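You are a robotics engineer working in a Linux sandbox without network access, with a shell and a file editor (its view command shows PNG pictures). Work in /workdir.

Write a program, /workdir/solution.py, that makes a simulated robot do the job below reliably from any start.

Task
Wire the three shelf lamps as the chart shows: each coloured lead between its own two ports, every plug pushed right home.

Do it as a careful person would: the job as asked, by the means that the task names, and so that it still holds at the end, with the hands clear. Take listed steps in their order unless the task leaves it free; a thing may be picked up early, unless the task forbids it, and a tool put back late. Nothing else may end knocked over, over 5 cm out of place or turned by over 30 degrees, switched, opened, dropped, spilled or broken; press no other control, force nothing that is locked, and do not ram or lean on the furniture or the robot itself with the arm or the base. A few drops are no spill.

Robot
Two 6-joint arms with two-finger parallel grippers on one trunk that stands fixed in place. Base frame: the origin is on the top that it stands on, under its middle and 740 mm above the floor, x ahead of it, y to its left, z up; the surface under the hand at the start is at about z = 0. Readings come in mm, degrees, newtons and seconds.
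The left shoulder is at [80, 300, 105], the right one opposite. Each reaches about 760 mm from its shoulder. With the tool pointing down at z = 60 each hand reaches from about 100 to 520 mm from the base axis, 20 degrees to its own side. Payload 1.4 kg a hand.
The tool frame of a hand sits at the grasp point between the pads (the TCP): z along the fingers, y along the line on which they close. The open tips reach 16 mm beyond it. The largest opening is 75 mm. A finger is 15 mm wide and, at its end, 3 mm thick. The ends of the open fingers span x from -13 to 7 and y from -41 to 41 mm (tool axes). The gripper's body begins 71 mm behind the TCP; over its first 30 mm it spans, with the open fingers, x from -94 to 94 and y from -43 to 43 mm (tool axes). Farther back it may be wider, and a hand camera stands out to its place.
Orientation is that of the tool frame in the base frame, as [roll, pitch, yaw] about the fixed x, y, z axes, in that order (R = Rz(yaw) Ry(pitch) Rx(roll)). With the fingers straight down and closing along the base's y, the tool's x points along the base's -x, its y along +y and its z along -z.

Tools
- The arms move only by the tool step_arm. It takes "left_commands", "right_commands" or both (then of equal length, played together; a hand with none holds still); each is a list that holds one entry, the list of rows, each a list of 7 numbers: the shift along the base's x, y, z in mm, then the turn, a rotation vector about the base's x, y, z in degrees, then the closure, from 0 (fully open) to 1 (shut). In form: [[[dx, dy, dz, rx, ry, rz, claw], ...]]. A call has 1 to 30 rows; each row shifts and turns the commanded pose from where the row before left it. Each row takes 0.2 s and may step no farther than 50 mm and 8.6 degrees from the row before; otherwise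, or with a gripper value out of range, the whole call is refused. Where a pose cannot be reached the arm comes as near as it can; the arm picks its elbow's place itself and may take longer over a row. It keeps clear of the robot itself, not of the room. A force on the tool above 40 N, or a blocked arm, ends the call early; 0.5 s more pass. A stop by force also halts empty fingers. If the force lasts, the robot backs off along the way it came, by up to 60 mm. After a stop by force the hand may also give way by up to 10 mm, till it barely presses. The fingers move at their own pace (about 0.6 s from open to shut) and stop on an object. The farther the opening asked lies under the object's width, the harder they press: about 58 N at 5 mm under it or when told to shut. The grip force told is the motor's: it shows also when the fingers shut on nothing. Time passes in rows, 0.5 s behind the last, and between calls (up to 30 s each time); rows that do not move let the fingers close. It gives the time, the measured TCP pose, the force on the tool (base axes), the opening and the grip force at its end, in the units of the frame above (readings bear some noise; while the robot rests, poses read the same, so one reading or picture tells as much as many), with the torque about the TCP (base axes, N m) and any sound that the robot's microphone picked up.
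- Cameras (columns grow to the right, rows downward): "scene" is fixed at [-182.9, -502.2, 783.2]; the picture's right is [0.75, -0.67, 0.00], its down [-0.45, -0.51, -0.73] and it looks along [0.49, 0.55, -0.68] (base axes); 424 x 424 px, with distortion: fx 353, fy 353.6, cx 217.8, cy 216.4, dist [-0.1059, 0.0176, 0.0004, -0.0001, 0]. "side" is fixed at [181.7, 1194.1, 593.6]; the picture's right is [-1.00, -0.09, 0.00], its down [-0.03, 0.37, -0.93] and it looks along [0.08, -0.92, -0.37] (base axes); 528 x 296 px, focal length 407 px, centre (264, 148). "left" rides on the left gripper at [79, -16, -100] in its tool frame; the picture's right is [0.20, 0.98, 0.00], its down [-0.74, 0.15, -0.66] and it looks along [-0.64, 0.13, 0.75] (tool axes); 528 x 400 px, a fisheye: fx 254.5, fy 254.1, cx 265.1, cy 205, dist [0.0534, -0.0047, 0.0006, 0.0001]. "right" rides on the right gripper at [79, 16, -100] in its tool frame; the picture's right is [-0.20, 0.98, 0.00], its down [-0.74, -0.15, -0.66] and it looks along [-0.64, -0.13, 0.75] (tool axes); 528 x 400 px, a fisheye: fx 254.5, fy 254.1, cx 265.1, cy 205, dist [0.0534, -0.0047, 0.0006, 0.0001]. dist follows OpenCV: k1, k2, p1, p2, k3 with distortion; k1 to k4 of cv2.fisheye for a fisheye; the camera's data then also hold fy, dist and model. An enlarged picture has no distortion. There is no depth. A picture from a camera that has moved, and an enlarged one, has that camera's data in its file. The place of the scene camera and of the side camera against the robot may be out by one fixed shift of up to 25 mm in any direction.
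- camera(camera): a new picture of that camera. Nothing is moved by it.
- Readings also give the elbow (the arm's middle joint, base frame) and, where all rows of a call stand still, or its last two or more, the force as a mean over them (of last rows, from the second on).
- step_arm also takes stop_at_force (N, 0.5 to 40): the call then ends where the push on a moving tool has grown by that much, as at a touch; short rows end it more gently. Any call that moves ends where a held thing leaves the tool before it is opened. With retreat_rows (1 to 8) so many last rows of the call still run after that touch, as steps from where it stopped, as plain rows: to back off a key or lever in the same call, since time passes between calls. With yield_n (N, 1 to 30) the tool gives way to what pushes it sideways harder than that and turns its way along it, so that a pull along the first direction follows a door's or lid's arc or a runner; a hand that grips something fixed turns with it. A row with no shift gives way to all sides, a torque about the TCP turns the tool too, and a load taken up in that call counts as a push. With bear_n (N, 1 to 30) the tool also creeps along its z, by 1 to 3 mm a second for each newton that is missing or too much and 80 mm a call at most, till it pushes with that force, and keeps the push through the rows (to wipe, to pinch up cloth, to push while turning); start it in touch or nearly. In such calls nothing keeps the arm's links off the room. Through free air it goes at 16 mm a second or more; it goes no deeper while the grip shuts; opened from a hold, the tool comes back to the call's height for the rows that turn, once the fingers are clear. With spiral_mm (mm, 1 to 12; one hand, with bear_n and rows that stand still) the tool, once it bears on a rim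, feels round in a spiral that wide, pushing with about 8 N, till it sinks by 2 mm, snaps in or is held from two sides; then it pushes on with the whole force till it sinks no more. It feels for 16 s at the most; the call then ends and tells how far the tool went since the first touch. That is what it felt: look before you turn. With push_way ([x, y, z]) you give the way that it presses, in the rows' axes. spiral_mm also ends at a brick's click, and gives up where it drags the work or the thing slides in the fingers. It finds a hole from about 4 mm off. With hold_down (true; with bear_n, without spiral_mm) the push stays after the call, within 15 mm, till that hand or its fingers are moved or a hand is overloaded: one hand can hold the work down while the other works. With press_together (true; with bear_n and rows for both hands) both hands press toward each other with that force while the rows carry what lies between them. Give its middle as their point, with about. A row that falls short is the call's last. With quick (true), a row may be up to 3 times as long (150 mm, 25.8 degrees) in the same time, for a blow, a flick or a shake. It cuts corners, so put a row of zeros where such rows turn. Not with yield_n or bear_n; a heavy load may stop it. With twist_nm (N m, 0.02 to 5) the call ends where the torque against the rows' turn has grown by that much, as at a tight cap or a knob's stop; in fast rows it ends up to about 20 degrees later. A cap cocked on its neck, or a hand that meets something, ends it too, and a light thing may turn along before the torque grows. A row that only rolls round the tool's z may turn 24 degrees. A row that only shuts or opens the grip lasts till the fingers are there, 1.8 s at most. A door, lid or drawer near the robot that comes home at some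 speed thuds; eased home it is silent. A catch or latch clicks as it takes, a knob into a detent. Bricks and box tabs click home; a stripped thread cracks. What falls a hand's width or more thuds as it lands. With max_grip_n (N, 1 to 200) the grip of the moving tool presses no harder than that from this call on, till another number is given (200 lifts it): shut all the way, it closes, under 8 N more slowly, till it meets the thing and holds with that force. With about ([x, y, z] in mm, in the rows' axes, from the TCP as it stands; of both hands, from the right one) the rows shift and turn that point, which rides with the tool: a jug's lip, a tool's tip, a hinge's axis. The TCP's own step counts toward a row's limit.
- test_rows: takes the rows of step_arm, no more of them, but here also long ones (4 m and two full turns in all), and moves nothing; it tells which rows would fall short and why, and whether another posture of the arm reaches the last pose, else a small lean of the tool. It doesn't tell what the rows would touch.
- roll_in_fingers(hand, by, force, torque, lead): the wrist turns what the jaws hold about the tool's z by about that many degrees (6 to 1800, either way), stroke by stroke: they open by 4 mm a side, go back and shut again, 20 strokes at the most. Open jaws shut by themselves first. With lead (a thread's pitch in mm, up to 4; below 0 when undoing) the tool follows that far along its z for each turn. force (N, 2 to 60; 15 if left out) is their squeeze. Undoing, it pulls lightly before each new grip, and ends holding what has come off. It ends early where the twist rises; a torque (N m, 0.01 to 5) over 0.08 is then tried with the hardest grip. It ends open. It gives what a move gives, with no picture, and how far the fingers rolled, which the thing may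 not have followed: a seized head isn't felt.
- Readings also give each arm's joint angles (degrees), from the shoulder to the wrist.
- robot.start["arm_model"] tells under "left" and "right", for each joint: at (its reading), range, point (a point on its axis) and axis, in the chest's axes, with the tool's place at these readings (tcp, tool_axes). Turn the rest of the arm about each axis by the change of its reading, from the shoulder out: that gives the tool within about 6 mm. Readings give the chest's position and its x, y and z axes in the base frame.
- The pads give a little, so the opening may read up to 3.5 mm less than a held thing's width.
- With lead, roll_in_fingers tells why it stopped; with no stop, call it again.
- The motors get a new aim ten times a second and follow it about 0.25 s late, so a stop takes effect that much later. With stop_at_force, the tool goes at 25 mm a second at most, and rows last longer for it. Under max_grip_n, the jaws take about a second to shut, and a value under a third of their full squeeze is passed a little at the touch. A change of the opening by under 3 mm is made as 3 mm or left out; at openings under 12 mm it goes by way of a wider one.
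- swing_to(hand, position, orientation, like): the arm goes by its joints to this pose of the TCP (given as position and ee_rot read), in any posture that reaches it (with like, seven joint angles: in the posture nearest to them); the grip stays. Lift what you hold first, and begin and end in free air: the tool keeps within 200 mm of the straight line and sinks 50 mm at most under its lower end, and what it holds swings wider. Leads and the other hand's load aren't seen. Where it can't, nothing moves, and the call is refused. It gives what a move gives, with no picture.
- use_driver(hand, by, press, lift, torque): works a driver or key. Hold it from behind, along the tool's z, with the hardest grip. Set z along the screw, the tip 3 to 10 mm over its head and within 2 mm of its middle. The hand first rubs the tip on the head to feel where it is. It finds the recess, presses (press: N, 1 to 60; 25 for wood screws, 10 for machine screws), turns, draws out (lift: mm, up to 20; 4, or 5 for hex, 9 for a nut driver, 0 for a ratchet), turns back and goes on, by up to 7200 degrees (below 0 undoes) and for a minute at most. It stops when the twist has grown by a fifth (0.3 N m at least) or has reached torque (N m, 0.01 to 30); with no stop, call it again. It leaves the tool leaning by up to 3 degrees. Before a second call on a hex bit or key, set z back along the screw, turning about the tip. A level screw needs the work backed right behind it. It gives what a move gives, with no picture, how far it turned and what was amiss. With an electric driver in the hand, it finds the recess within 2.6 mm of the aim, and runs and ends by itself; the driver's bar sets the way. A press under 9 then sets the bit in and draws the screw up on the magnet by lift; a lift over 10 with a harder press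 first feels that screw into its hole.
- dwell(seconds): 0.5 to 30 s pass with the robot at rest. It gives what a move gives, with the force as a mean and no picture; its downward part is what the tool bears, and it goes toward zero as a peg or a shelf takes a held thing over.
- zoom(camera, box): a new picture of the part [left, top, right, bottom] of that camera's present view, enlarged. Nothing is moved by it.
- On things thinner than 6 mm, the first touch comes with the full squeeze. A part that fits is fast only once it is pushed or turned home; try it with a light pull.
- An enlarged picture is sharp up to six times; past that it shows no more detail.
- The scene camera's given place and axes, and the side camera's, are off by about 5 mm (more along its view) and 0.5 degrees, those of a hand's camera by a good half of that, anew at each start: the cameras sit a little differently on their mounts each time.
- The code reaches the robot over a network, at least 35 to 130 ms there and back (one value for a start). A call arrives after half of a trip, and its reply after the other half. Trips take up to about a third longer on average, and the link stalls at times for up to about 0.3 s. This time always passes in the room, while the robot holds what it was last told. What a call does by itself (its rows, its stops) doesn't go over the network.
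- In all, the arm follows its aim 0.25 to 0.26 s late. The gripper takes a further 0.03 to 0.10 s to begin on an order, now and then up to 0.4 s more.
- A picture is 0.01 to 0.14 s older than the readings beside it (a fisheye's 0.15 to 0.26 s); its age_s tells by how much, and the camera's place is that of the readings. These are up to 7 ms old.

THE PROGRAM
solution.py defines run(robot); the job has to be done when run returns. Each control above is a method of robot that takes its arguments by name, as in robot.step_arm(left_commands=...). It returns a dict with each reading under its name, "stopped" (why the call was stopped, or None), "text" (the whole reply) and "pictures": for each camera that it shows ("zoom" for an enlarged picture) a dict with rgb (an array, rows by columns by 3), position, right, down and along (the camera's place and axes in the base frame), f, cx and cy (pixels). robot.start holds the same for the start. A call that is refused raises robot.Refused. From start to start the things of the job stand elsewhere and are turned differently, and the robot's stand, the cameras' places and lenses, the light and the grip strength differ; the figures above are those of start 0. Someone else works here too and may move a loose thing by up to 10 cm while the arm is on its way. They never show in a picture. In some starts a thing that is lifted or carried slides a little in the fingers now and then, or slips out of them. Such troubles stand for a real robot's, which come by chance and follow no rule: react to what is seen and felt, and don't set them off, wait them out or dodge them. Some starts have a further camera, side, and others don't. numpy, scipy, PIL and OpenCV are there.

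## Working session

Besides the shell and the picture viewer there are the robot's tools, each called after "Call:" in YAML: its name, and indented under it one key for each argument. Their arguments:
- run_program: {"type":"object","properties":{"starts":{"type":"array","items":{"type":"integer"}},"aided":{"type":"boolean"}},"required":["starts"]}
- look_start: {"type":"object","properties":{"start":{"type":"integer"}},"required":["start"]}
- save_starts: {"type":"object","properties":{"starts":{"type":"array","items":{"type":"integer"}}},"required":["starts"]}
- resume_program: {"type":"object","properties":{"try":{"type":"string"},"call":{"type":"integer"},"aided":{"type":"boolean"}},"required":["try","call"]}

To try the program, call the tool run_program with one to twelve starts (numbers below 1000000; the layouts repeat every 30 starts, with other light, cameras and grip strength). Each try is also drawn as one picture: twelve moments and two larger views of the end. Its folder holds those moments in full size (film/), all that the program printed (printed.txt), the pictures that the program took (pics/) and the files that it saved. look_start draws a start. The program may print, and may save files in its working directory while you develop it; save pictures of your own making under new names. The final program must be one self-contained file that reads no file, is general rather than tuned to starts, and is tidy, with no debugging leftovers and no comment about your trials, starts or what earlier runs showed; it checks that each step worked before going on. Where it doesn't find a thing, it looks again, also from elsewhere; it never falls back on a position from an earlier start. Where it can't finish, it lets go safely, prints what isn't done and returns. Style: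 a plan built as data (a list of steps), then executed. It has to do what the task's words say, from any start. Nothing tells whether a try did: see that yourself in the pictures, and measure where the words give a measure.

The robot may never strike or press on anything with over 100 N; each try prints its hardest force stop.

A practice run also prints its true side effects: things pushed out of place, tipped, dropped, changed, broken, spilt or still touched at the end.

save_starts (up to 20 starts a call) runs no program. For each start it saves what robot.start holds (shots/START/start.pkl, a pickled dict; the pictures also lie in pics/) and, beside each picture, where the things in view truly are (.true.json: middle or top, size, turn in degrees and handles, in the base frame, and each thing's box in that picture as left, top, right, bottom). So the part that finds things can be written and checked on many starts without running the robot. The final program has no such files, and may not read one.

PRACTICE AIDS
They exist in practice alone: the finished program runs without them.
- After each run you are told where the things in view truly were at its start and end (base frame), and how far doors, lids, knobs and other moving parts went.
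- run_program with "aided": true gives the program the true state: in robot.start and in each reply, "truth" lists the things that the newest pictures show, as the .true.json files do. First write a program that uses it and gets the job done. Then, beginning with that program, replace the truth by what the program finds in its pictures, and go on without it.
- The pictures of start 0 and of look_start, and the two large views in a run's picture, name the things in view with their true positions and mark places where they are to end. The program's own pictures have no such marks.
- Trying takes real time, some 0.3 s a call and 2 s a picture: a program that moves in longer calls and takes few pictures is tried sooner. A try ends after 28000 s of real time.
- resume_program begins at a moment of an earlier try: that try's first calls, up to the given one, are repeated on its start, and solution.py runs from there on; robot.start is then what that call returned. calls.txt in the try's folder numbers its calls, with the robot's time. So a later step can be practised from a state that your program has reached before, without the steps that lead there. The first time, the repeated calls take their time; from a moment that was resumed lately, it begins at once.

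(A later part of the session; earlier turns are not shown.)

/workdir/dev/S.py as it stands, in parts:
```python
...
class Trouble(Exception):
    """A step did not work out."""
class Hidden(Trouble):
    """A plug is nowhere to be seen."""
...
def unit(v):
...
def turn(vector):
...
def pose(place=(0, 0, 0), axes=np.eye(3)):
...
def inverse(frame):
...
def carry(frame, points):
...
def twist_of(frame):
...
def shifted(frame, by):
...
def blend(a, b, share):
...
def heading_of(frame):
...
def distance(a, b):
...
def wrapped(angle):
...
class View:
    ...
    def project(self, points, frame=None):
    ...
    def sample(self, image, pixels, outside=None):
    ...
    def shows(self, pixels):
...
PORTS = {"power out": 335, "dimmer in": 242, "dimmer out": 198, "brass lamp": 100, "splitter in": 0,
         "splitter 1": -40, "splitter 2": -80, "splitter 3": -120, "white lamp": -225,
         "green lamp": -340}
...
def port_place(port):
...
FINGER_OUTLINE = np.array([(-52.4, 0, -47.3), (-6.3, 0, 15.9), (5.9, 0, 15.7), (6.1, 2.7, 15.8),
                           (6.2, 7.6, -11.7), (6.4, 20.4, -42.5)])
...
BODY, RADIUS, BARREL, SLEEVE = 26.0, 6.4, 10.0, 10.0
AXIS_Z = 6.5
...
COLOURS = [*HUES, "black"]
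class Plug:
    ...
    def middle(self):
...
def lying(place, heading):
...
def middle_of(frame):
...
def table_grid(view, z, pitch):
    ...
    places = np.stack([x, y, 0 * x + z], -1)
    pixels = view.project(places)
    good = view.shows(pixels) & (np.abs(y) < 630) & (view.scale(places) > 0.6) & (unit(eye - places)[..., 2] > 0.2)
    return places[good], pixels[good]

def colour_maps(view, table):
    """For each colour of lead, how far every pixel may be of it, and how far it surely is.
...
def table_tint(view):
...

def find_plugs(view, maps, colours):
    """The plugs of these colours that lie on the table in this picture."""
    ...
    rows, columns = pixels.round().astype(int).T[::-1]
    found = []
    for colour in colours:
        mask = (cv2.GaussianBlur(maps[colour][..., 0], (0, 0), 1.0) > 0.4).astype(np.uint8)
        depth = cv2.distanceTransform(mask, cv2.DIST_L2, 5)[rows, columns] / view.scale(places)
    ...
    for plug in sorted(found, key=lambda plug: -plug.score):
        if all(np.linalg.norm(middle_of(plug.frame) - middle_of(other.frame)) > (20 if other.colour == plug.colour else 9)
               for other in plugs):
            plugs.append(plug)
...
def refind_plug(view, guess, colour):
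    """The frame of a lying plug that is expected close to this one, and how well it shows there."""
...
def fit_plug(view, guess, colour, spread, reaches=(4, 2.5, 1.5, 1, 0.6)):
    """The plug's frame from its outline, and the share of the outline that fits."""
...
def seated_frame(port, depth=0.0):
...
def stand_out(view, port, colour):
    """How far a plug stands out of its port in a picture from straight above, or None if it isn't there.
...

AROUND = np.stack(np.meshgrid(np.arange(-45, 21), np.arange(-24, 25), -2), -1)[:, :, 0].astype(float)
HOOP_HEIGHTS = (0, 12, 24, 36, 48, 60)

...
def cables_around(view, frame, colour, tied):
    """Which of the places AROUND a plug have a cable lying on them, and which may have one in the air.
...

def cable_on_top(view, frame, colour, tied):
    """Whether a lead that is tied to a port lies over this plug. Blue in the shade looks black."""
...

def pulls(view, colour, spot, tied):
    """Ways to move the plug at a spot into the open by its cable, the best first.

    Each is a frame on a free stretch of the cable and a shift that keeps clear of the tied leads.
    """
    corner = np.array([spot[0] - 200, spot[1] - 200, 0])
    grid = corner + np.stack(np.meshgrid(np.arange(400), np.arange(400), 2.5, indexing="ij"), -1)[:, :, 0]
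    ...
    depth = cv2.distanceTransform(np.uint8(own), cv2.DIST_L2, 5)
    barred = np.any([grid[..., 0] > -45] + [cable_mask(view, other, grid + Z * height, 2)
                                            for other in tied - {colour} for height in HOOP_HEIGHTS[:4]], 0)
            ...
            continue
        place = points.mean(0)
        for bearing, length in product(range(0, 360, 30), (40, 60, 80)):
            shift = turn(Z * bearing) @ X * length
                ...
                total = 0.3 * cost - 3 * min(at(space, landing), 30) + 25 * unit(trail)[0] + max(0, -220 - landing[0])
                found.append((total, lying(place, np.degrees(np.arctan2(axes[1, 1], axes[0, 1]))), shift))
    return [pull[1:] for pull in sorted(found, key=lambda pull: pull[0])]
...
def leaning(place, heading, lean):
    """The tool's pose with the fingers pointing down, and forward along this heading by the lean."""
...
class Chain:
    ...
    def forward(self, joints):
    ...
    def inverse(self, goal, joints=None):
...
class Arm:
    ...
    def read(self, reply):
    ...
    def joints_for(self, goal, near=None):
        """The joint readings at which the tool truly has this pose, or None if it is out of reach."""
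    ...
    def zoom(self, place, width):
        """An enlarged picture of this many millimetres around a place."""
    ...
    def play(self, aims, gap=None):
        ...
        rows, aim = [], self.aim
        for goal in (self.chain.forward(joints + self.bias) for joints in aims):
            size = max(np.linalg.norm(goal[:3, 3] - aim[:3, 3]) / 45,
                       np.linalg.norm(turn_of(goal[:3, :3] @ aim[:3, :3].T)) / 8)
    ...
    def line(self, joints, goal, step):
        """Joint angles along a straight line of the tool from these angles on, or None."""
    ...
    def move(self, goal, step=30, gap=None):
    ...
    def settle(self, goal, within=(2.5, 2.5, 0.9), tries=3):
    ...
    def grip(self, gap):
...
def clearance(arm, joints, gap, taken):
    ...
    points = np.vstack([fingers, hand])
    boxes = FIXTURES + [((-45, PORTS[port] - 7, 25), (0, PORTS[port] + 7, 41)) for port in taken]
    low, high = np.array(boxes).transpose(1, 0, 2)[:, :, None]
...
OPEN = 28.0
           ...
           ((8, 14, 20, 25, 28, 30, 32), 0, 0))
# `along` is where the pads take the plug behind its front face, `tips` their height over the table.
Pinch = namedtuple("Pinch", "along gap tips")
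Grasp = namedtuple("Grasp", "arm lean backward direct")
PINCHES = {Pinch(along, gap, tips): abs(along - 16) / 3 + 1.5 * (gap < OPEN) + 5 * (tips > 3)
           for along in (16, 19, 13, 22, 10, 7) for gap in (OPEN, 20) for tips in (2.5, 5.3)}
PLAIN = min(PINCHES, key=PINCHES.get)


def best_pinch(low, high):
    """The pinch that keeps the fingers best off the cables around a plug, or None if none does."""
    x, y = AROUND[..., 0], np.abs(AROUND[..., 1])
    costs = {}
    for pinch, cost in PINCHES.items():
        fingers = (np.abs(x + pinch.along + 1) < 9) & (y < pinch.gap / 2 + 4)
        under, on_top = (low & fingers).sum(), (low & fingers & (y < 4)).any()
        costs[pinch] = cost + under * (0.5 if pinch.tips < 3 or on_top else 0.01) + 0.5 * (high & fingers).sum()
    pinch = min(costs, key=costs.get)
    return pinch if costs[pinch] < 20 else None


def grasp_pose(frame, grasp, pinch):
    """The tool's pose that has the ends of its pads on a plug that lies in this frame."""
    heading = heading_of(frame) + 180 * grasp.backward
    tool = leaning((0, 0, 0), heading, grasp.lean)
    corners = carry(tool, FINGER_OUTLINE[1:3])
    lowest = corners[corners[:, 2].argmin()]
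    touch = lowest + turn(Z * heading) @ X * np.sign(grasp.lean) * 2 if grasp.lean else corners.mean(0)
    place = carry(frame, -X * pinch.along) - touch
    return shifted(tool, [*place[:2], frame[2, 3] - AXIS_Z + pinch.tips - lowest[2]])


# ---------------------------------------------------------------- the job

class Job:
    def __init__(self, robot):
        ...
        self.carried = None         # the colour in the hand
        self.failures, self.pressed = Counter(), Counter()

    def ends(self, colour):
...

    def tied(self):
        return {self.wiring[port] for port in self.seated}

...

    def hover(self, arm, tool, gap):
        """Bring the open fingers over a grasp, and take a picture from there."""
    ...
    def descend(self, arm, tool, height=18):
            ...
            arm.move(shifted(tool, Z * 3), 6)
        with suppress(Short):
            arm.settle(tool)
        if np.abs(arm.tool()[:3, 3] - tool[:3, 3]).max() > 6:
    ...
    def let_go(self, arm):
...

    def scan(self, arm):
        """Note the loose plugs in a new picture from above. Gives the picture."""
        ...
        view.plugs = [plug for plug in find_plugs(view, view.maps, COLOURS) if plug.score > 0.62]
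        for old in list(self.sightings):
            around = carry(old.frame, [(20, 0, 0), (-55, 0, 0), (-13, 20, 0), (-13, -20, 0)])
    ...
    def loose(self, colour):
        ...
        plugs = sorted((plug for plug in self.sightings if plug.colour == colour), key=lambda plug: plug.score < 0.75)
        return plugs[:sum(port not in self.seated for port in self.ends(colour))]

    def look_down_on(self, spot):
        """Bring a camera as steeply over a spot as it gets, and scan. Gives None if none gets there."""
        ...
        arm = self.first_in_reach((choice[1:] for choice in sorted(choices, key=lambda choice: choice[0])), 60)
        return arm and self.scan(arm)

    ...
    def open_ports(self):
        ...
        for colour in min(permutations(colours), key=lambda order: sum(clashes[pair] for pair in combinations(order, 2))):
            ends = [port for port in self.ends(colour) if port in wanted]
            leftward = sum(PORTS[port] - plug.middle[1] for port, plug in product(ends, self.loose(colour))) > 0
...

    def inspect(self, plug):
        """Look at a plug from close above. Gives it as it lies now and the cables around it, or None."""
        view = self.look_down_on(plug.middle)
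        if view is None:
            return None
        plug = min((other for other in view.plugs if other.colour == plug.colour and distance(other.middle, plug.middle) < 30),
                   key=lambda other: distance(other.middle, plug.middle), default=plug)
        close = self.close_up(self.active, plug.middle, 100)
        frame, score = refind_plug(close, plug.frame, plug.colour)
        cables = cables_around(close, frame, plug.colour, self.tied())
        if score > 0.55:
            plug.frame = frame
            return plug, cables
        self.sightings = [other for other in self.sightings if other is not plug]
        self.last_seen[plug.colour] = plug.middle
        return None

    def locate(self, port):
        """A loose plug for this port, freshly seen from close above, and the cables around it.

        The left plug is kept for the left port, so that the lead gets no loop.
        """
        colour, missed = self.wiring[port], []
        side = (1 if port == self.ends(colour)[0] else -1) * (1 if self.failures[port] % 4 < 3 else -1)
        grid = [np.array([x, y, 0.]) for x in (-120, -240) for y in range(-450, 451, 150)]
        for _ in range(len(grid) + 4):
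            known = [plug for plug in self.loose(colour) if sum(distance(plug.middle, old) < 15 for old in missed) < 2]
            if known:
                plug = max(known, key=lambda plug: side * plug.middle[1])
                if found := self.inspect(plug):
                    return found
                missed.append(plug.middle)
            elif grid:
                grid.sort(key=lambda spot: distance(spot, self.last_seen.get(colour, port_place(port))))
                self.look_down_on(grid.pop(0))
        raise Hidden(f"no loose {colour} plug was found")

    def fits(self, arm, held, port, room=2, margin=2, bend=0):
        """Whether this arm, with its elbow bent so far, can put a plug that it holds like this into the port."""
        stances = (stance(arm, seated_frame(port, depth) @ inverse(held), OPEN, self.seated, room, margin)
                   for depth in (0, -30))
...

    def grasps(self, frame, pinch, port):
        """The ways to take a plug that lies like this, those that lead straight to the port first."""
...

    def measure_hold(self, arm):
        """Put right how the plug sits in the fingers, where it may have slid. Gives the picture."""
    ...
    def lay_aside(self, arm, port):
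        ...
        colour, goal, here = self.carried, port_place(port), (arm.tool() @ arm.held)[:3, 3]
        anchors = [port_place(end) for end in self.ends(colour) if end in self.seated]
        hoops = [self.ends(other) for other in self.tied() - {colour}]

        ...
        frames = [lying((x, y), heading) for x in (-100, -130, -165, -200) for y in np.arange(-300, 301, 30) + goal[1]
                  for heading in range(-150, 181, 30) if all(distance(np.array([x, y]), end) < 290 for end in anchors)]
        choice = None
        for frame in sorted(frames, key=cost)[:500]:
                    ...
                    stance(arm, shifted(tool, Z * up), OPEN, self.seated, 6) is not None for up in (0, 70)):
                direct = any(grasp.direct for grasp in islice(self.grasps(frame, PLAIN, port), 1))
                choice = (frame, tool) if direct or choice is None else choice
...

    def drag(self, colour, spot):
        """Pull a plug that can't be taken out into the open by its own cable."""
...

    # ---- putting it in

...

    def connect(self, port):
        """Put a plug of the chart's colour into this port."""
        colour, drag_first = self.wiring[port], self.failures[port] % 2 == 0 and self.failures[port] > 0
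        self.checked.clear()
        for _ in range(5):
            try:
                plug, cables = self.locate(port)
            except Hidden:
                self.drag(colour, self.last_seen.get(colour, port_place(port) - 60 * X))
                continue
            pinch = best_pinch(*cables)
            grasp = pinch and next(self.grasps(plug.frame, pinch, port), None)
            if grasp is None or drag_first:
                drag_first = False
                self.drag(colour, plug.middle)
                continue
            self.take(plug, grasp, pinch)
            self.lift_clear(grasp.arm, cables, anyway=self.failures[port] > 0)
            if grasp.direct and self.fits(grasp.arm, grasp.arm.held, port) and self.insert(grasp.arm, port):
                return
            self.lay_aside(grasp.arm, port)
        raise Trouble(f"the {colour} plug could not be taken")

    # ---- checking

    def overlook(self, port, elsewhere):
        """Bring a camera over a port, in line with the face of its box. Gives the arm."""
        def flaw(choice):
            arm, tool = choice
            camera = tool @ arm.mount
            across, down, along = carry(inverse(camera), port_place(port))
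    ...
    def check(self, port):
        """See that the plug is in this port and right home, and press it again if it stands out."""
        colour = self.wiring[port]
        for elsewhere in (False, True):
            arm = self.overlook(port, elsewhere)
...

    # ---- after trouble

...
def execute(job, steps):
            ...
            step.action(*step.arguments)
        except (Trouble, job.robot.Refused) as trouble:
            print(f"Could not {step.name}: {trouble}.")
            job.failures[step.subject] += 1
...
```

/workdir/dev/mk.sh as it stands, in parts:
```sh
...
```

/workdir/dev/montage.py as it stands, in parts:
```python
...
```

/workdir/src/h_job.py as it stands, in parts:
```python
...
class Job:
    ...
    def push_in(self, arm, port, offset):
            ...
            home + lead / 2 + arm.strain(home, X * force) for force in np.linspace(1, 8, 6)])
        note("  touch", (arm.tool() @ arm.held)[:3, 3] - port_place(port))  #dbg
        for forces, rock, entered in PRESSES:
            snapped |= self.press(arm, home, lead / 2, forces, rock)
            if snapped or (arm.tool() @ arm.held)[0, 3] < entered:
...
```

View /workdir/dev/v.png

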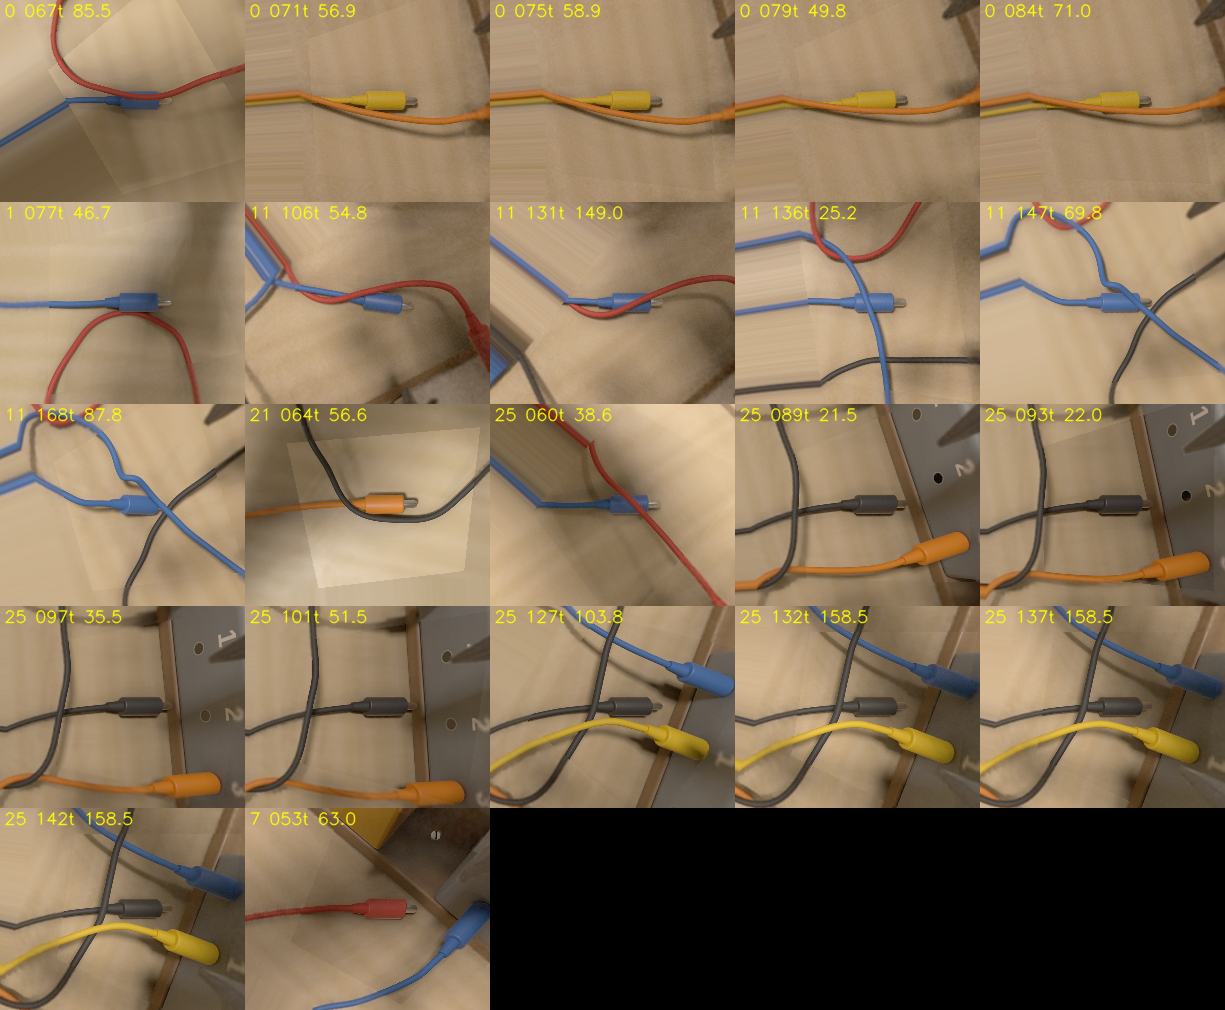

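```bash
cd /workdir && cp -r src src_v4 && grep -h -A14 -E 'pinch Pinch.*tips=5.3\) 1?[0-9]\.[0-9]$' runs/02[1-5]*/log.txt | grep -E 'pinch|shut|hold|!!|down' | cut -c1-120 | head -40; grep -h -B1 -A1 'fell short' runs/025*/log.txt | cut -c1-330
```

```text
 1254 c634   pinch Pinch(along=16, gap=20, tips=5.3) 15.7
 1272 c642   down [ 0.7  0.5 -1.2]
 1273 c644   shut 11.2 plug [ 1.8 -1.2 -0.2 -0.  -0.2  0.1] 0.89
 1275 c646   hold [ 1.8  0.1 -0.3 -0.  -1.4  1.2] 0.83
 1285 c652   hold [ 1.2 -0.4 -0.5  0.  -0.5 -0.6] 0.96
 2706 c1418   pinch Pinch(along=7, gap=28.0, tips=5.3) 15.6
 2725 c1427   down [-0.8  0.8  0.7]
 2727 c1428   shut 3.9
 3656 c2015   pinch Pinch(along=16, gap=28.0, tips=5.3) 5.7
 3678 c2024   down [ 1.7 -2.8  3.3]
 3680 c2025   shut 2.9
 1309 c679   pinch Pinch(along=16, gap=28.0, tips=5.3) 5.8
 1330 c688   down [ 1.1 -2.6  3.8]
 1331 c689   shut 4.6
  424 c235     ~ l [-211.8  265.1   18.1] F [3.3, 0.9, 0.7] ["left hand out of reach, approached as far as the arm can: row 1 (row 1: the arm would meet the robot's body; short by 11.0 mm and 1.0 degrees)"]
  424 c235 !! the left arm fell short
  427 c237 plan splitter 1 white lamp splitter in dimmer out
--
  616 c341     ~ l [-75.5 -78.7 104.1] F [-7.1, 7.1, -5.6] ['left hand out of reach, approached as far as the arm can: row 1 (row 1: joint 4 at its end (1 is at the shoulder); short by 4.0 mm and 1.0 degrees)']
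  616 c341 !! the left arm fell short
  616 c341 plan splitter 3 splitter in dimmer out
--
  620 c345     ~ l [-76.3 -80.6 105.9] F [-7.7, 6.2, -5.7] ['left hand out of reach, approached as far as the arm can: row 1 (row 1: joint 4 at its end (1 is at the shoulder); short by 4.0 mm and 1.0 degrees)']
  620 c345 !! the left arm fell short
  620 c345 plan splitter 3 splitter in dimmer out
```

```bash
cd /workdir && python - <<'E'
import re
def sub(path, old, new, count=1):
    s=open(path).read()
    assert s.count(old)>=1, (path, old[:60])
    open(path,'w').write(s.replace(old,new,count))
def between(path, a, b, new):
    s=open(path).read(); i=s.index(a); j=s.index(b,i)
    open(path,'w').write(s[:i]+new+s[j:])
H='src/h_job.py'; D='src/d_plug.py'
between(H,'# `along` is where the pads','# ---------------------------------------------------------------- the job','''# `along` is where the pads take the plug behind its front face, `tips` their height over the table.
Pinch = namedtuple("Pinch", "along gap tips", defaults=[2.5])
# `swivel` is the hand's heading against the plug's; a `direct` grasp can put the plug into its port.
Grasp = namedtuple("Grasp", "arm pinch lean swivel direct", defaults=[0, False])
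PINCHES = {Pinch(along, gap): abs(along - 16) / 3 + 1.5 * (gap < OPEN)
           for along in (16, 19, 13, 22, 10, 7) for gap in (OPEN, 20)}
NARROW = [Pinch(along, 18) for along in (16, 20, 12)]


def free_pinches(low, high):
    """The pinches that keep the fingers off the cables around a plug, the best first."""
    x, y = AROUND[..., 0], np.abs(AROUND[..., 1])
    costs = {}
    for pinch, cost in PINCHES.items():
        fingers = (np.abs(x + pinch.along + 1) < 9) & (y < pinch.gap / 2 + 4)
        costs[pinch] = cost + 0.5 * (low & fingers).sum() + 0.25 * (high & fingers).sum()
    note("  pinch", min(costs, key=costs.get), round(min(costs.values()), 1))  #dbg
    return [pinch for pinch in sorted(costs, key=costs.get)[:6] if costs[pinch] < min(15, min(costs.values()) + 6)]


def grasp_pose(frame, grasp):
    """The tool's pose that has the ends of its pads on a plug that lies in this frame."""
    heading = heading_of(frame) + grasp.swivel
    tool = leaning((0, 0, 0), heading, grasp.lean)
    corners = carry(tool, FINGER_OUTLINE[1:3])
    lowest = corners[corners[:, 2].argmin()]
    touch = lowest + turn(Z * heading) @ X * np.sign(grasp.lean) * 2 if grasp.lean else corners.mean(0)
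    place = carry(frame, -X * grasp.pinch.along) - touch
    return shifted(tool, [*place[:2], frame[2, 3] - AXIS_Z + grasp.pinch.tips - lowest[2]])


''')
sub(H,'''        self.failures, self.pressed = Counter(), Counter()
''','''        self.missed = []            # places where the fingers found no cable
        self.failures, self.pressed = Counter(), Counter()
''')
sub(H,'''    def tied(self):
''','''    def open_ends(self, colour):
        return [port for port in self.ends(colour) if port not in self.seated]

    def anchors(self, colour):
        return [port_place(port) for port in self.ends(colour) if port in self.seated]

    def tied(self):
''')
between(H,'    def hover(self, arm, tool, gap):','        with suppress(Short):\n            arm.settle(tool)','''    def clear_at(self, arm, tool, gap, shifts, but=None):
        """Whether an arm can stand at a pose with each of these shifts."""
        return all(stance(arm, shifted(tool, by), gap, self.seated - {but}) is not None for by in shifts)

    def hover(self, arm, tool, gap):
        """Bring the fingers over a grasp, and take a picture from there."""
        above = shifted(tool, Z * 25)
        self.go(arm, above, gap, 85)
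        if np.linalg.norm(arm.tool()[:3, 3] - above[:3, 3]) > 7:
            arm.settle(above, 4)
        self.observe(arm)

    def descend(self, arm, tool):
        if (arm.tool() - tool)[2, 3] > 19:
            arm.move(shifted(tool, Z * 18), 8)
        arm.move(shifted(tool, Z * 3), 6)
''')
between(H,'    def scan(self, arm):','        for old in list(self.sightings):','''    def scan(self, arm, spot=None, colour=None):
        """Note the loose plugs in a new picture from above. Gives the picture.

        If plugs of this colour are missing from it, they are looked for in an enlarged one of the spot.
        """
        view = self.observe(arm)
        self.table[arm.side] = table_tint(view)
        view.maps = colour_maps(view, self.table[arm.side])
        view.plugs = find_plugs(view, COLOURS)
        if colour and sum(plug.colour == colour for plug in view.plugs) < len(self.open_ends(colour)):
            close = self.masked(self.close_up(arm, spot, 240))
            keep(close, "c", arm, colour=colour, table=self.table[arm.side])  #dbg
            view.plugs += [plug for plug in find_plugs(close, [colour])
                           if all(distance(plug.middle, other.middle) > 12 for other in view.plugs)]
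''')
sub(H,'return plugs[:sum(port not in self.seated for port in self.ends(colour))]','return plugs[:len(self.open_ends(colour))]')
sub(H,'def look_down_on(self, spot):','def look_down_on(self, spot, colour=None):')
sub(H,'return arm and self.scan(arm)','return arm and self.scan(arm, spot, colour)')
sub(H,'ends = [port for port in self.ends(colour) if port in wanted]','ends = self.open_ends(colour)')
between(H,'    def inspect(self, plug):','    def fits(self','''    def inspect(self, plug):
        """The cables around a plug in an enlarged picture from above, or None if the plug isn't there."""
        view = self.close_up(self.active, carry(plug.frame, -X * 22), 140)
        frame, score = refind_plug(view, plug.frame, plug.colour)
        cables = cables_around(view, frame, plug.colour, self.tied())
        keep(view, "t", self.active, plug=frame, guess=plug.frame, colour=plug.colour, cables=cables, tied=self.tied(), table=self.table[self.active.side])  #dbg
        note("  top", frame[:2, 3], round(heading_of(frame)), round(score, 2), cables[0].sum(), cables[1].sum())  #dbg
        if score > 0.55:
            plug.frame = frame
            return cables
        self.sightings = [other for other in self.sightings if other is not plug]
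        self.last_seen[plug.colour] = plug.middle
        return None

    def locate(self, port):
        """A loose plug for this port, freshly seen from close above, and the cables around it.

        The left plug is kept for the left port, so that the lead gets no loop.
        """
        colour, missed = self.wiring[port], []
        side = (1 if port == self.ends(colour)[0] else -1) * (1 if self.failures[port] % 4 < 3 else -1)

        def chosen():
            known = [plug for plug in self.loose(colour) if sum(distance(plug.middle, old) < 15 for old in missed) < 2]
            return max(known, key=lambda plug: side * plug.middle[1], default=None)

        grid = [np.array([x, y, 0.]) for x in (-120, -240) for y in range(-450, 451, 150)]
        for _ in range(len(grid) + 6):
            before = chosen()
            if before is None and grid:
                grid.sort(key=lambda spot: distance(spot, self.last_seen.get(colour, port_place(port))))
                self.look_down_on(grid.pop(0), colour)
            elif before is not None:
                view, plug = self.look_down_on(before.middle, colour), chosen()
                if plug is None or distance(plug.middle, before.middle) < 30:
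                    cables = view and self.inspect(plug or before)
                    if cables:
                        return plug or before, cables
                    missed.append(before.middle)
        raise Hidden(f"no loose {colour} plug was found")

''')
between(H,'    def grasps(self, frame, pinch, port):','    def measure_hold','''    def grasps(self, frame, pinches, port):
        """The ways to take a plug that lies like this, those that lead straight to the port first."""
        arms = self.nearest_arms(frame[:3, 3], port_place(port))
        direct = [(Grasp(arm, pinch, lean, 0, True), bend) for pinch in pinches[:4] for bend in (55, 40)
                  for leans in (LEANS[:3], LEANS[3:]) for arm in arms for lean in leans]
        others = [(Grasp(arm, pinch, lean, skew + about), 0) for skew in (0, 25, -25) for pinch in pinches
                  for arm in arms for lean in (20, 0, 35, -20, -35) for about in (0, 180)
                  if skew == 0 or pinch.gap == OPEN]
        for grasp, bend in direct + others:
            tool = grasp_pose(frame, grasp)
            if self.clear_at(grasp.arm, tool, grasp.pinch.gap, (0 * Z, 70 * Z)) and (
                    not grasp.direct or self.fits(grasp.arm, inverse(tool) @ frame, port, 4, 8, bend)):
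                yield grasp

    def pinch_plug(self, grasp, frame, colour):
        """Bring the open fingers down round a plug, shut them, and note how it sits there."""
        arm = grasp.arm
        for _ in range(2):
            self.descend(arm, grasp_pose(frame, grasp))
            view = arm.zoom(middle_of(frame), 55)
            closer, share = fit_plug(view, frame, colour, (3, 3, 1, 0.01, 1.5, 5))
            keep(view, "g", arm, plug=closer, guess=frame, colour=colour)  #dbg
            note("  between", twist_of(inverse(frame) @ closer), round(share, 2))  #dbg
            frame = closer if share > 0.5 else frame
            if abs((arm.tool() - grasp_pose(frame, grasp))[:3, 3] @ frame[:3, 0]) < 3.5 or share < 0.7:
                break
        held = inverse(arm.tool()) @ frame
        along, across = unit(held[:3, 0] * [1, 0, 1]), np.sign(held[1, 1]) * Y
        arm.held = pose(held[:3, 3] * [1, 0, 1], np.column_stack([along, across, np.cross(along, across)]))
        arm.grip(0)
        note("  shut", arm.opening)  #dbg
        if not 9 < arm.opening < 12.8:
            raise Trouble(f"the fingers did not shut on the {colour} plug alone")

    def brush(self, arm, tool, aside, gap):
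        """Sweep the shut fingertips from aside over the back of a plug and open them, to push cables off it."""
        arm.move(shifted(tool, aside + Z * 16), 6)
        arm.settle(shifted(tool, aside + Z * 12.5), (3, 3, 1.2), 2)
        note("  brush from", (arm.tool() - tool)[:3, 3])  #dbg
        arm.move(shifted(tool, Z * 12.5 - 2 * unit(aside)), 4)
        note("  brush to", (arm.tool() - tool)[:3, 3])  #dbg
        arm.grip(gap)
        keep(arm.zoom(tool[:3, 3], 90), "b", arm)  #dbg
        arm.settle(shifted(tool, Z * 11), 1.5, 2)

    def take(self, plug, grasp, aside):
        """Take a plug. With a shift `aside` the fingers come from there, past the cables that lie over it."""
        arm, frame, brushing = grasp.arm, plug.frame, aside.any()
        self.hover(arm, shifted(grasp_pose(frame, grasp), aside), 0 if brushing else grasp.pinch.gap)
        view = self.close_up(arm, middle_of(frame), 70)
        seen, score = refind_plug(view, frame, plug.colour)
        keep(view, "v", arm, plug=seen, guess=frame, colour=plug.colour, table=self.table[arm.side])  #dbg
        note("  hover", twist_of(inverse(frame) @ seen), round(score, 2))  #dbg
        if score < 0.35 and not brushing:
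            raise Trouble(f"the {plug.colour} plug is no longer there")
        frame = blend(frame, seen, 0.7) if score > 0.6 else frame
        if brushing:
            self.brush(arm, grasp_pose(frame, grasp), aside, grasp.pinch.gap)
        self.pinch_plug(grasp, frame, plug.colour)
        self.carried = plug.colour
        self.sightings = [old for old in self.sightings
                          if old.colour != plug.colour or distance(old.middle, plug.middle) > 25]

    def lift_clear(self, arm, aside, anyway):
        """Lift the held plug, first drawing it aside from under the cables that lie over it."""
        down, back = arm.tool(), -(arm.tool() @ arm.held)[:3, 0] * [1, 1, 0]
        for last, shift in enumerate((aside, aside + 25 * back)):
            if shift.any():
                note("  draw out", shift)  #dbg
                with suppress(Short):
                    arm.move(shifted(down, shift + Z * 3), 8)
            low = shifted(down, (arm.tool() - down)[:3, 3] * [1, 1, 0] + Z * 3)
            arm.move(shifted(low, Z * 32), 12)
            view = self.measure_hold(arm)
            if not cable_on_top(view, arm.tool() @ arm.held, self.carried, self.tied()) or anyway and last:
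                return
            note("  cable on top")  #dbg
            with suppress(Short):
                arm.move(low, 10)
        raise Trouble(f"another cable lies over the {self.carried} plug")

''')
sub(H,'''        anchors = [port_place(end) for end in self.ends(colour) if end in self.seated]
        hoops''','''        hoops''')
sub(H,'''for heading in range(-150, 181, 30) if all(distance(np.array([x, y]), end) < 290 for end in anchors)]''','''for heading in range(-150, 181, 30)
                  if all(distance(np.array([x, y]), end) < 290 for end in self.anchors(colour))]''')
sub(H,'islice(self.grasps(frame, PLAIN, port), 1)','islice(self.grasps(frame, list(PINCHES)[:1], port), 1)')
between(H,'    def drag(self, colour, spot):','    # ---- putting it in','''    def drag(self, colour, spot, tail=None):
        """Pull a plug that can't be taken out into the open by its own cable. Gives whether there was a way."""
        for behind in (50, 110, 0):
            view = self.look_down_on(spot - behind * X)
            for frame, shift in pulls(view, colour, spot, tail, self.tied())[:80] if view else ():
                place = frame[:3, 3]
                if any(distance(place, old) < 20 for old in self.missed[-4:]) or any(
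                        distance(place + shift, end) > max(distance(place, end) + 15, 340 - distance(place, spot))
                        for end in self.anchors(colour)):
                    continue
                for arm, lean, swivel in product(self.nearest_arms(place), (0, 20), (0, 180)):
                    tool = grasp_pose(frame, Grasp(arm, Pinch(0, 20, 0.5), lean, swivel))
                    if self.clear_at(arm, tool, OPEN, (0 * Z, 70 * Z, shift, shift + 70 * Z)):
                        note("  drag", place[:2], round(heading_of(frame)), shift)  #dbg
                        self.pull_cable(arm, tool, shift)
                        self.last_seen[colour] = spot + shift
                        return True
        return False

    def pull_cable(self, arm, tool, shift):
        self.hover(arm, tool, 20)
        self.descend(arm, tool)
        arm.grip(0)
        note("  shut", arm.opening)  #dbg
        if arm.opening < 0.5:
            self.missed.append(tool[:3, 3])
            raise Trouble("the fingers missed the cable")
        with suppress(Short):
            arm.move(shifted(tool, shift + Z * 4), 8)
        self.let_go(arm)

''')
sub(H,'''        note("  touch", (arm.tool() @ arm.held)[:3, 3] - port_place(port))  #dbg
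        for forces, rock, entered in PRESSES:
''','''        miss = (arm.tool() @ arm.held)[:3, 3] - port_place(port)
        note("  touch", miss)  #dbg
        for forces, rock, entered in PRESSES if snapped or np.abs(miss[1:]).max() < 5 else ():
''')
between(H,'    def connect(self, port):','    # ---- checking','''    def connect(self, port):
        """Put a plug of the chart's colour into this port. After a failure, it is first pulled into the open."""
        colour, setbacks = self.wiring[port], self.failures[port] % 3
        self.checked.clear()
        for _ in range(5):
            try:
                plug, cables = self.locate(port)
            except Hidden:
                if self.drag(colour, self.last_seen.get(colour, port_place(port) - 60 * X)):
                    continue
                raise
            pinches = free_pinches(*cables)
            grasp = next(self.grasps(plug.frame, pinches or NARROW, port), None)
            note("  grasp", grasp and (grasp.arm.side, grasp[1:]))  #dbg
            wanted, setbacks = setbacks > bool(pinches), 0
            if (grasp is None or wanted) and self.drag(colour, plug.middle, plug.frame):
                continue
            if grasp is None:
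                break
            arm, tool = grasp.arm, grasp_pose(plug.frame, grasp)
            aside = next((shift for shift in ways_out(plug.frame, cables)
                          if self.clear_at(arm, tool, grasp.pinch.gap, (shift, shift + 70 * Z))), 0 * Z)
            self.take(plug, grasp, aside * (not pinches))
            self.lift_clear(arm, aside, anyway=self.failures[port] > 1)
            if grasp.direct and self.fits(arm, arm.held, port) and self.insert(arm, port):
                return
            self.lay_aside(arm, port)
        raise Trouble(f"the {colour} plug could not be taken")

''')
between(H,'''        colour = self.wiring[port]
        for elsewhere in (False, True):''','    # ---- after trouble','''        colour, readings = self.wiring[port], []
        for elsewhere in (False, True):
            arm = self.overlook(port, elsewhere)
            view = self.close_up(arm, port_place(port) - 15 * X, 75)
            keep(view, "s", arm, port=port, colour=colour, table=self.table[arm.side])  #dbg
            out = stand_out(view, port, colour)
            note("  check", port, out if out is None else round(out, 2), np.round(view.fit[1:], 2).tolist(), view.frame[:3, 3] - port_place(port), true_depth(port))  #dbg
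            readings += [] if out is None else [out]
            if readings and min(readings) < (2 * HOME if self.pressed[port] else HOME):
                return self.checked.add(port)
        if not readings:
            self.seated.discard(port)
            self.last_seen[colour] = port_place(port) - 80 * X
            raise Trouble(f"the {colour} plug has come out of {port}")
        self.pressed[port] += 1
        self.press_again(port, min(readings))

    def press_again(self, port, out):
        frame, pinch = seated_frame(port, -out), Pinch(17, 24)
        for arm, lean in product(self.nearest_arms(frame[:3, 3]), LEANS):
            grasp = Grasp(arm, pinch, lean)
            tool = grasp_pose(frame, grasp)
            if self.clear_at(arm, tool, pinch.gap, (X * out, Z * 45), but=port):
                self.checked.clear()
                self.hover(arm, tool, pinch.gap)
                self.pinch_plug(grasp, frame, self.wiring[port])
                home = arm.joints_for(shifted(arm.tool(), X * max(0, out - 2)), arm.joints)
                self.press(arm, arm.joints if home is None else home, 0, (2, 5, 8, 11, 14, 17, 20, 23, 26, 28, 29))
                return self.let_go(arm)
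        raise Trouble(f"no hand gets to the plug in {port}")

''')
# d_plug
sub(D,'def find_plugs(view, maps, colours):','def find_plugs(view, colours):')
sub(D,'''    found = []
    for colour in colours:
        mask = (cv2.GaussianBlur(maps[colour]''','''    found, maps = [], view.maps
    for colour in colours:
        mask = (cv2.GaussianBlur(maps[colour]''')
sub(D,'''        if all(np.linalg.norm(middle_of(plug.frame) - middle_of(other.frame)) > (20 if other.colour == plug.colour else 9)
               for other in plugs):''','''        if plug.score > 0.62 and all(distance(plug.middle, other.middle) > (20 if other.colour == plug.colour else 9)
                                     for other in plugs):''')
sub(D,'np.arange(-45, 21), np.arange(-24, 25)','np.arange(-82, 26), np.arange(-56, 57)')
sub(D,'HOOP_HEIGHTS = (0, 12, 24, 36, 48, 60)','HOOP_HEIGHTS = (0, 10, 20, 30, 40)')
sub(D,'def cable_on_top(','''def ways_out(frame, cables):
    """Shifts along the table that take a plug out from under the cables around it, the shortest first."""
    taken = np.any(cables, 0) | (carry(frame, AROUND)[..., 0] > 0)
    space = cv2.distanceTransform(np.uint8(~taken), cv2.DIST_L2, 5)
    axis = X * np.linspace(-BODY, BARREL, 10)[:, None]
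    for length, bearing in [(0, 0), *product(range(10, 46, 5), (90, -90, 180, 120, -120, 150, -150))]:
        shift = turn(Z * bearing) @ X * length
        columns, rows = (axis + shift - AROUND[0, 0])[:, :2].round().astype(int).T
        if space[rows, columns].min() > (11 if length else 8):
            yield frame[:3, :3] @ shift


def cable_on_top(''')
sub(D,'def pulls(view, colour, spot, tied):','def pulls(view, colour, spot, tail, tied):')
sub(D,'''keeps clear of the tied leads.
''','''keeps clear of the tied leads.
    If the plug's frame is known, as `tail`, stretches come first that an arc from its rear runs into.
''')
sub(D,'grid[..., 0] > -45','grid[..., 0] > -30')
sub(D,'''        place = points.mean(0)
''','''        frame = lying(points.mean(0), np.degrees(np.arctan2(axes[1, 1], axes[0, 1])))
        place = frame[:3, 3] * [1, 1, 0]
        if tail is not None:
            back, side, _ = carry(inverse(tail), place) + X * (BODY + SLEEVE)
            bend = np.degrees(np.arctan2(-side, -back))
            cost += abs(bend) + abs(wrapped(2 * (heading_of(frame) - heading_of(tail) - 2 * bend)))
''')
sub(D,'found.append((total, lying(place, np.degrees(np.arctan2(axes[1, 1], axes[0, 1]))), shift))','found.append((total, frame, shift))')
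sub('src/f_room.py','((-45, PORTS[port] - 7, 25), (0, PORTS[port] + 7, 41))','((-32, PORTS[port] - 5, 29), (0, PORTS[port] + 5, 39))')
sub('src/e_arm.py','''        for goal in (self.chain.forward(joints + self.bias) for joints in aims):
''','''        for joints in aims:
            goal = self.chain.forward(np.clip(joints + self.bias, self.chain.low + 1, self.chain.high - 1))
''')
sub('src/i_plan.py','''        except (Trouble, job.robot.Refused) as trouble:
''','''        except Exception as trouble:
            if not isinstance(trouble, Trouble): import traceback; note("EXC", traceback.format_exc())  #dbg
''')
E
sh dev/mk.sh dbg; cd dev; python undef.py S.py | tail -20; grep -n 'find_plugs' *.py | grep -v '^S\|^all' | cut -c1-150
```

```text
unused local hue colour_maps
unused local values likeness
unused local seen likeness
unused local share stand_out
unused local other clearance
unused local arms grasps
unused local slopes press
unused top {'_', 'run'}
long lines 9 lines 1778
ev.py:11:    P=[q for q in M.find_plugs(v,M.colour_maps(v,M.table_tint(v)),M.COLOURS) if q.score>.62]
t11.py:5:    for p in find_plugs(v,v.maps,COLOURS):
t14.py:6:    print(n,t,[(o['centre'],o['yaw']) for o in T],[(p.colour,p.middle,round(p.score,2)) for p in find_plugs(v,v.maps,['black'])])
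t33.py:5:    print(run,n,[(p.colour,p.frame[:2,3],round(heading_of(p.frame)),round(p.score,2)) for p in find_plugs(v,m,['blue'])])
t5.py:10:        F=find_plugs(v,colour_maps(v,table_tint(v)),COLOURS); used=set()
```

```bash
cd /workdir && cat > dev/ed.py <<'E'
def sub(path, old, new, count=1):
    s=open(path).read()
    assert s.count(old)>=1, (path, old[:60])
    open(path,'w').write(s.replace(old,new,count))
def between(path, a, b, new):
    s=open(path).read(); i=s.index(a); j=s.index(b,i)
    open(path,'w').write(s[:i]+new+s[j:])
A,B,C,D,E,F,H,I=['/workdir/src/'+n+'.py' for n in 'a_base b_board c_hand d_plug e_arm f_room h_job i_plan'.split()]
E
cd dev && python - <<'E'
from ed import *
between(H,'    def inspect(self, plug):','    def fits(self','''    def inspect(self, plug):
        """Look at a plug from close above. Gives it as it lies now and the cables around it, or None."""
        view = self.look_down_on(plug.middle, plug.colour)
        if view is None:
            return None
        near = [other for other in view.plugs if other.colour == plug.colour and distance(other.middle, plug.middle) < 30]
        plug = min(near, key=lambda other: distance(other.middle, plug.middle), default=plug)
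        self.sightings = [other for other in self.sightings if other is not plug]
        close = self.close_up(self.active, carry(plug.frame, -X * 22), 140)
        frame, score = refind_plug(close, plug.frame, plug.colour)
        cables = cables_around(close, frame, plug.colour, self.tied())
        keep(close, "t", self.active, plug=frame, guess=plug.frame, colour=plug.colour, cables=cables, tied=self.tied(), table=self.table[self.active.side])  #dbg
        note("  top", frame[:2, 3], round(heading_of(frame)), round(score, 2), cables[0].sum(), cables[1].sum())  #dbg
        if score < 0.55:
            self.last_seen[plug.colour] = plug.middle
            return None
        self.sightings.insert(0, Plug(plug.colour, frame, score))
        return self.sightings[0], cables

    def locate(self, port):
        """A loose plug for this port, freshly seen from close above, and the cables around it.

        The left plug is kept for the left port, so that the lead gets no loop.
        """
        colour, missed, found = self.wiring[port], [], None
        side = (1 if port == self.ends(colour)[0] else -1) * (1 if self.failures[port] % 4 < 3 else -1)
        grid = [np.array([x, y, 0.]) for x in (-120, -240) for y in range(-450, 451, 150)]
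        for _ in range(len(grid) + 6):
            known = [plug for plug in self.loose(colour) if sum(distance(plug.middle, old) < 15 for old in missed) < 2]
            plug = max(known, key=lambda plug: side * plug.middle[1], default=None)
            if found and (plug is None or side * (plug.middle - found[0].middle)[1] < 20):
                return found
            if plug is not None:
                found = self.inspect(plug)
                missed.append(plug.middle)
            elif grid:
                grid.sort(key=lambda spot: distance(spot, self.last_seen.get(colour, port_place(port))))
                self.look_down_on(grid.pop(0), colour)
        raise Hidden(f"no loose {colour} plug was found")

''')
E
cd .. && sh dev/mk.sh dbg && cd dev && sed -i 's/P=\[q for q in M.find_plugs(v,M.colour_maps(v,M.table_tint(v)),M.COLOURS) if q.score>.62\]/v.maps=M.colour_maps(v,M.table_tint(v)); P=M.find_plugs(v,M.COLOURS)/' ev.py && cat > t35.py <<'E'
from u import *
import re
ims=[];names=[]
for log in sorted(glob.glob(f'/workdir/runs/{sys.argv[1]}/log.txt')):
    L=open(log).read().split('\n')
    for l in L:
        m=re.search(r'pic (\d+t)',l)
        if m: last=m.group(1)
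        m=re.search(r'pinch Pinch.* ([\d.]+)$',l)
        if m and float(m.group(1))>=float(sys.argv[2]):
            v=ld('',log[:-7]+last+'.pkl'); f=v.p['plug']; v.maps=colour_maps(v,v.p['table'])
            cab=cables_around(v,f,v.p['colour'],v.p['tied']); P=free_pinches(*cab); w=next(ways_out(f,cab),None)
            g=np.stack(np.meshgrid(np.arange(-82,26,.5),np.arange(-56,57,.5),0),-1)[:,:,0]
            im=v.sample(v.rgb,v.project(carry(f,g)),outside=0)
            im=np.ascontiguousarray((255*(im[...,::-1]/255.)**.6).astype(np.uint8))
            for k,col in ((1,(255,255,0)),(0,(255,0,255))):
                cs,_=cv2.findContours(cv2.resize(np.uint8(cab[k]),None,fx=2,fy=2,interpolation=0),cv2.RETR_LIST,cv2.CHAIN_APPROX_NONE); cv2.drawContours(im,cs,-1,col,1)
            px=lambda x,y:(int((x+82)*2),int((y+56)*2))
            if w is not None:
                s=w@f[:3,:3]; cv2.line(im,px(s[0]-26,s[1]),px(s[0]+10,s[1]),(0,255,0),2)
            if P:
                for sg in (1,-1): cv2.rectangle(im,px(-P[0].along-6,sg*P[0].gap/2),px(-P[0].along+6,sg*(P[0].gap/2+3)),(255,255,255),-1)
            ims.append(im[::-1].copy()); names.append(log.split('start')[1][:-8]+' '+last+' '+m.group(1))
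print(len(ims)); show(ims[:30],6,1,names)
E
python t35.py '025*' 10
```

```text
26
```

View /workdir/dev/v.png

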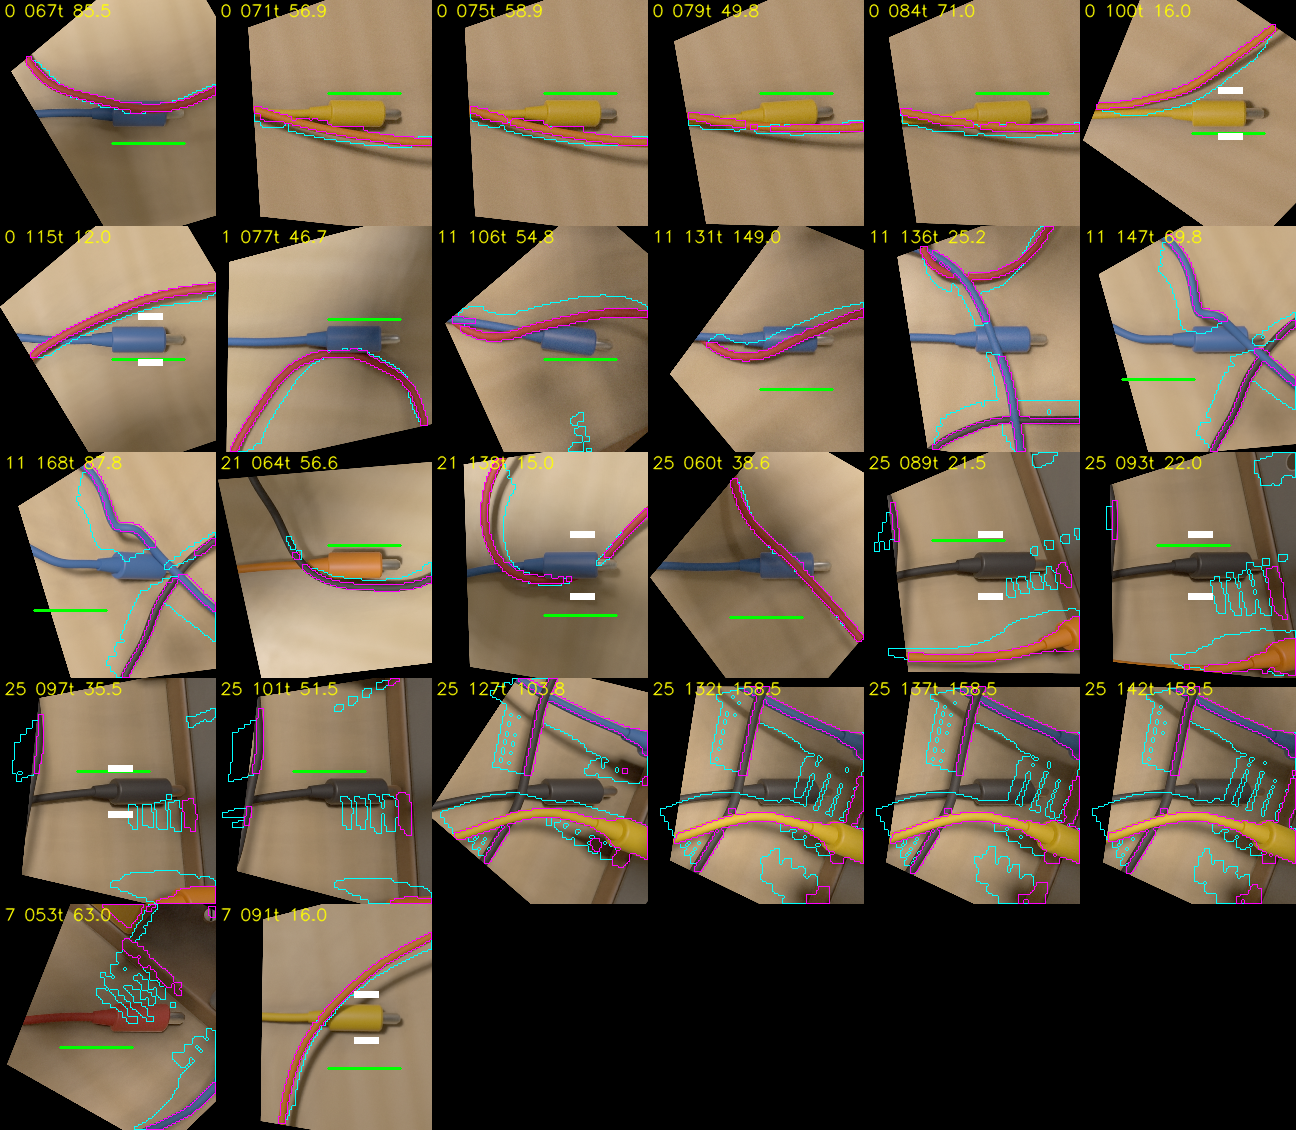

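```bash
cd /workdir/dev && python - <<'E'
from ed import *
sub(D,'''    pixels = view.project(places)
    mask = (view.sample(view.maps[colour][..., 1], pixels) > 0.5) & view.shows(pixels)
''','''    pixels, eye = view.project(places), view.frame[:3, 3]
    mask = (view.sample(view.maps[colour][..., 1], pixels) > 0.5) & view.shows(pixels)
    if colour == "black":
        mask &= eye[0] + (places[..., 0] - eye[0]) * eye[2] / (eye[2] - places[..., 2]) < -3
''')
sub(D,'range(10, 46, 5)','range(15, 46, 5)')
E
cd .. && sh dev/mk.sh dbg && cd dev && python t35.py '025*' 10
```

```text
26
```

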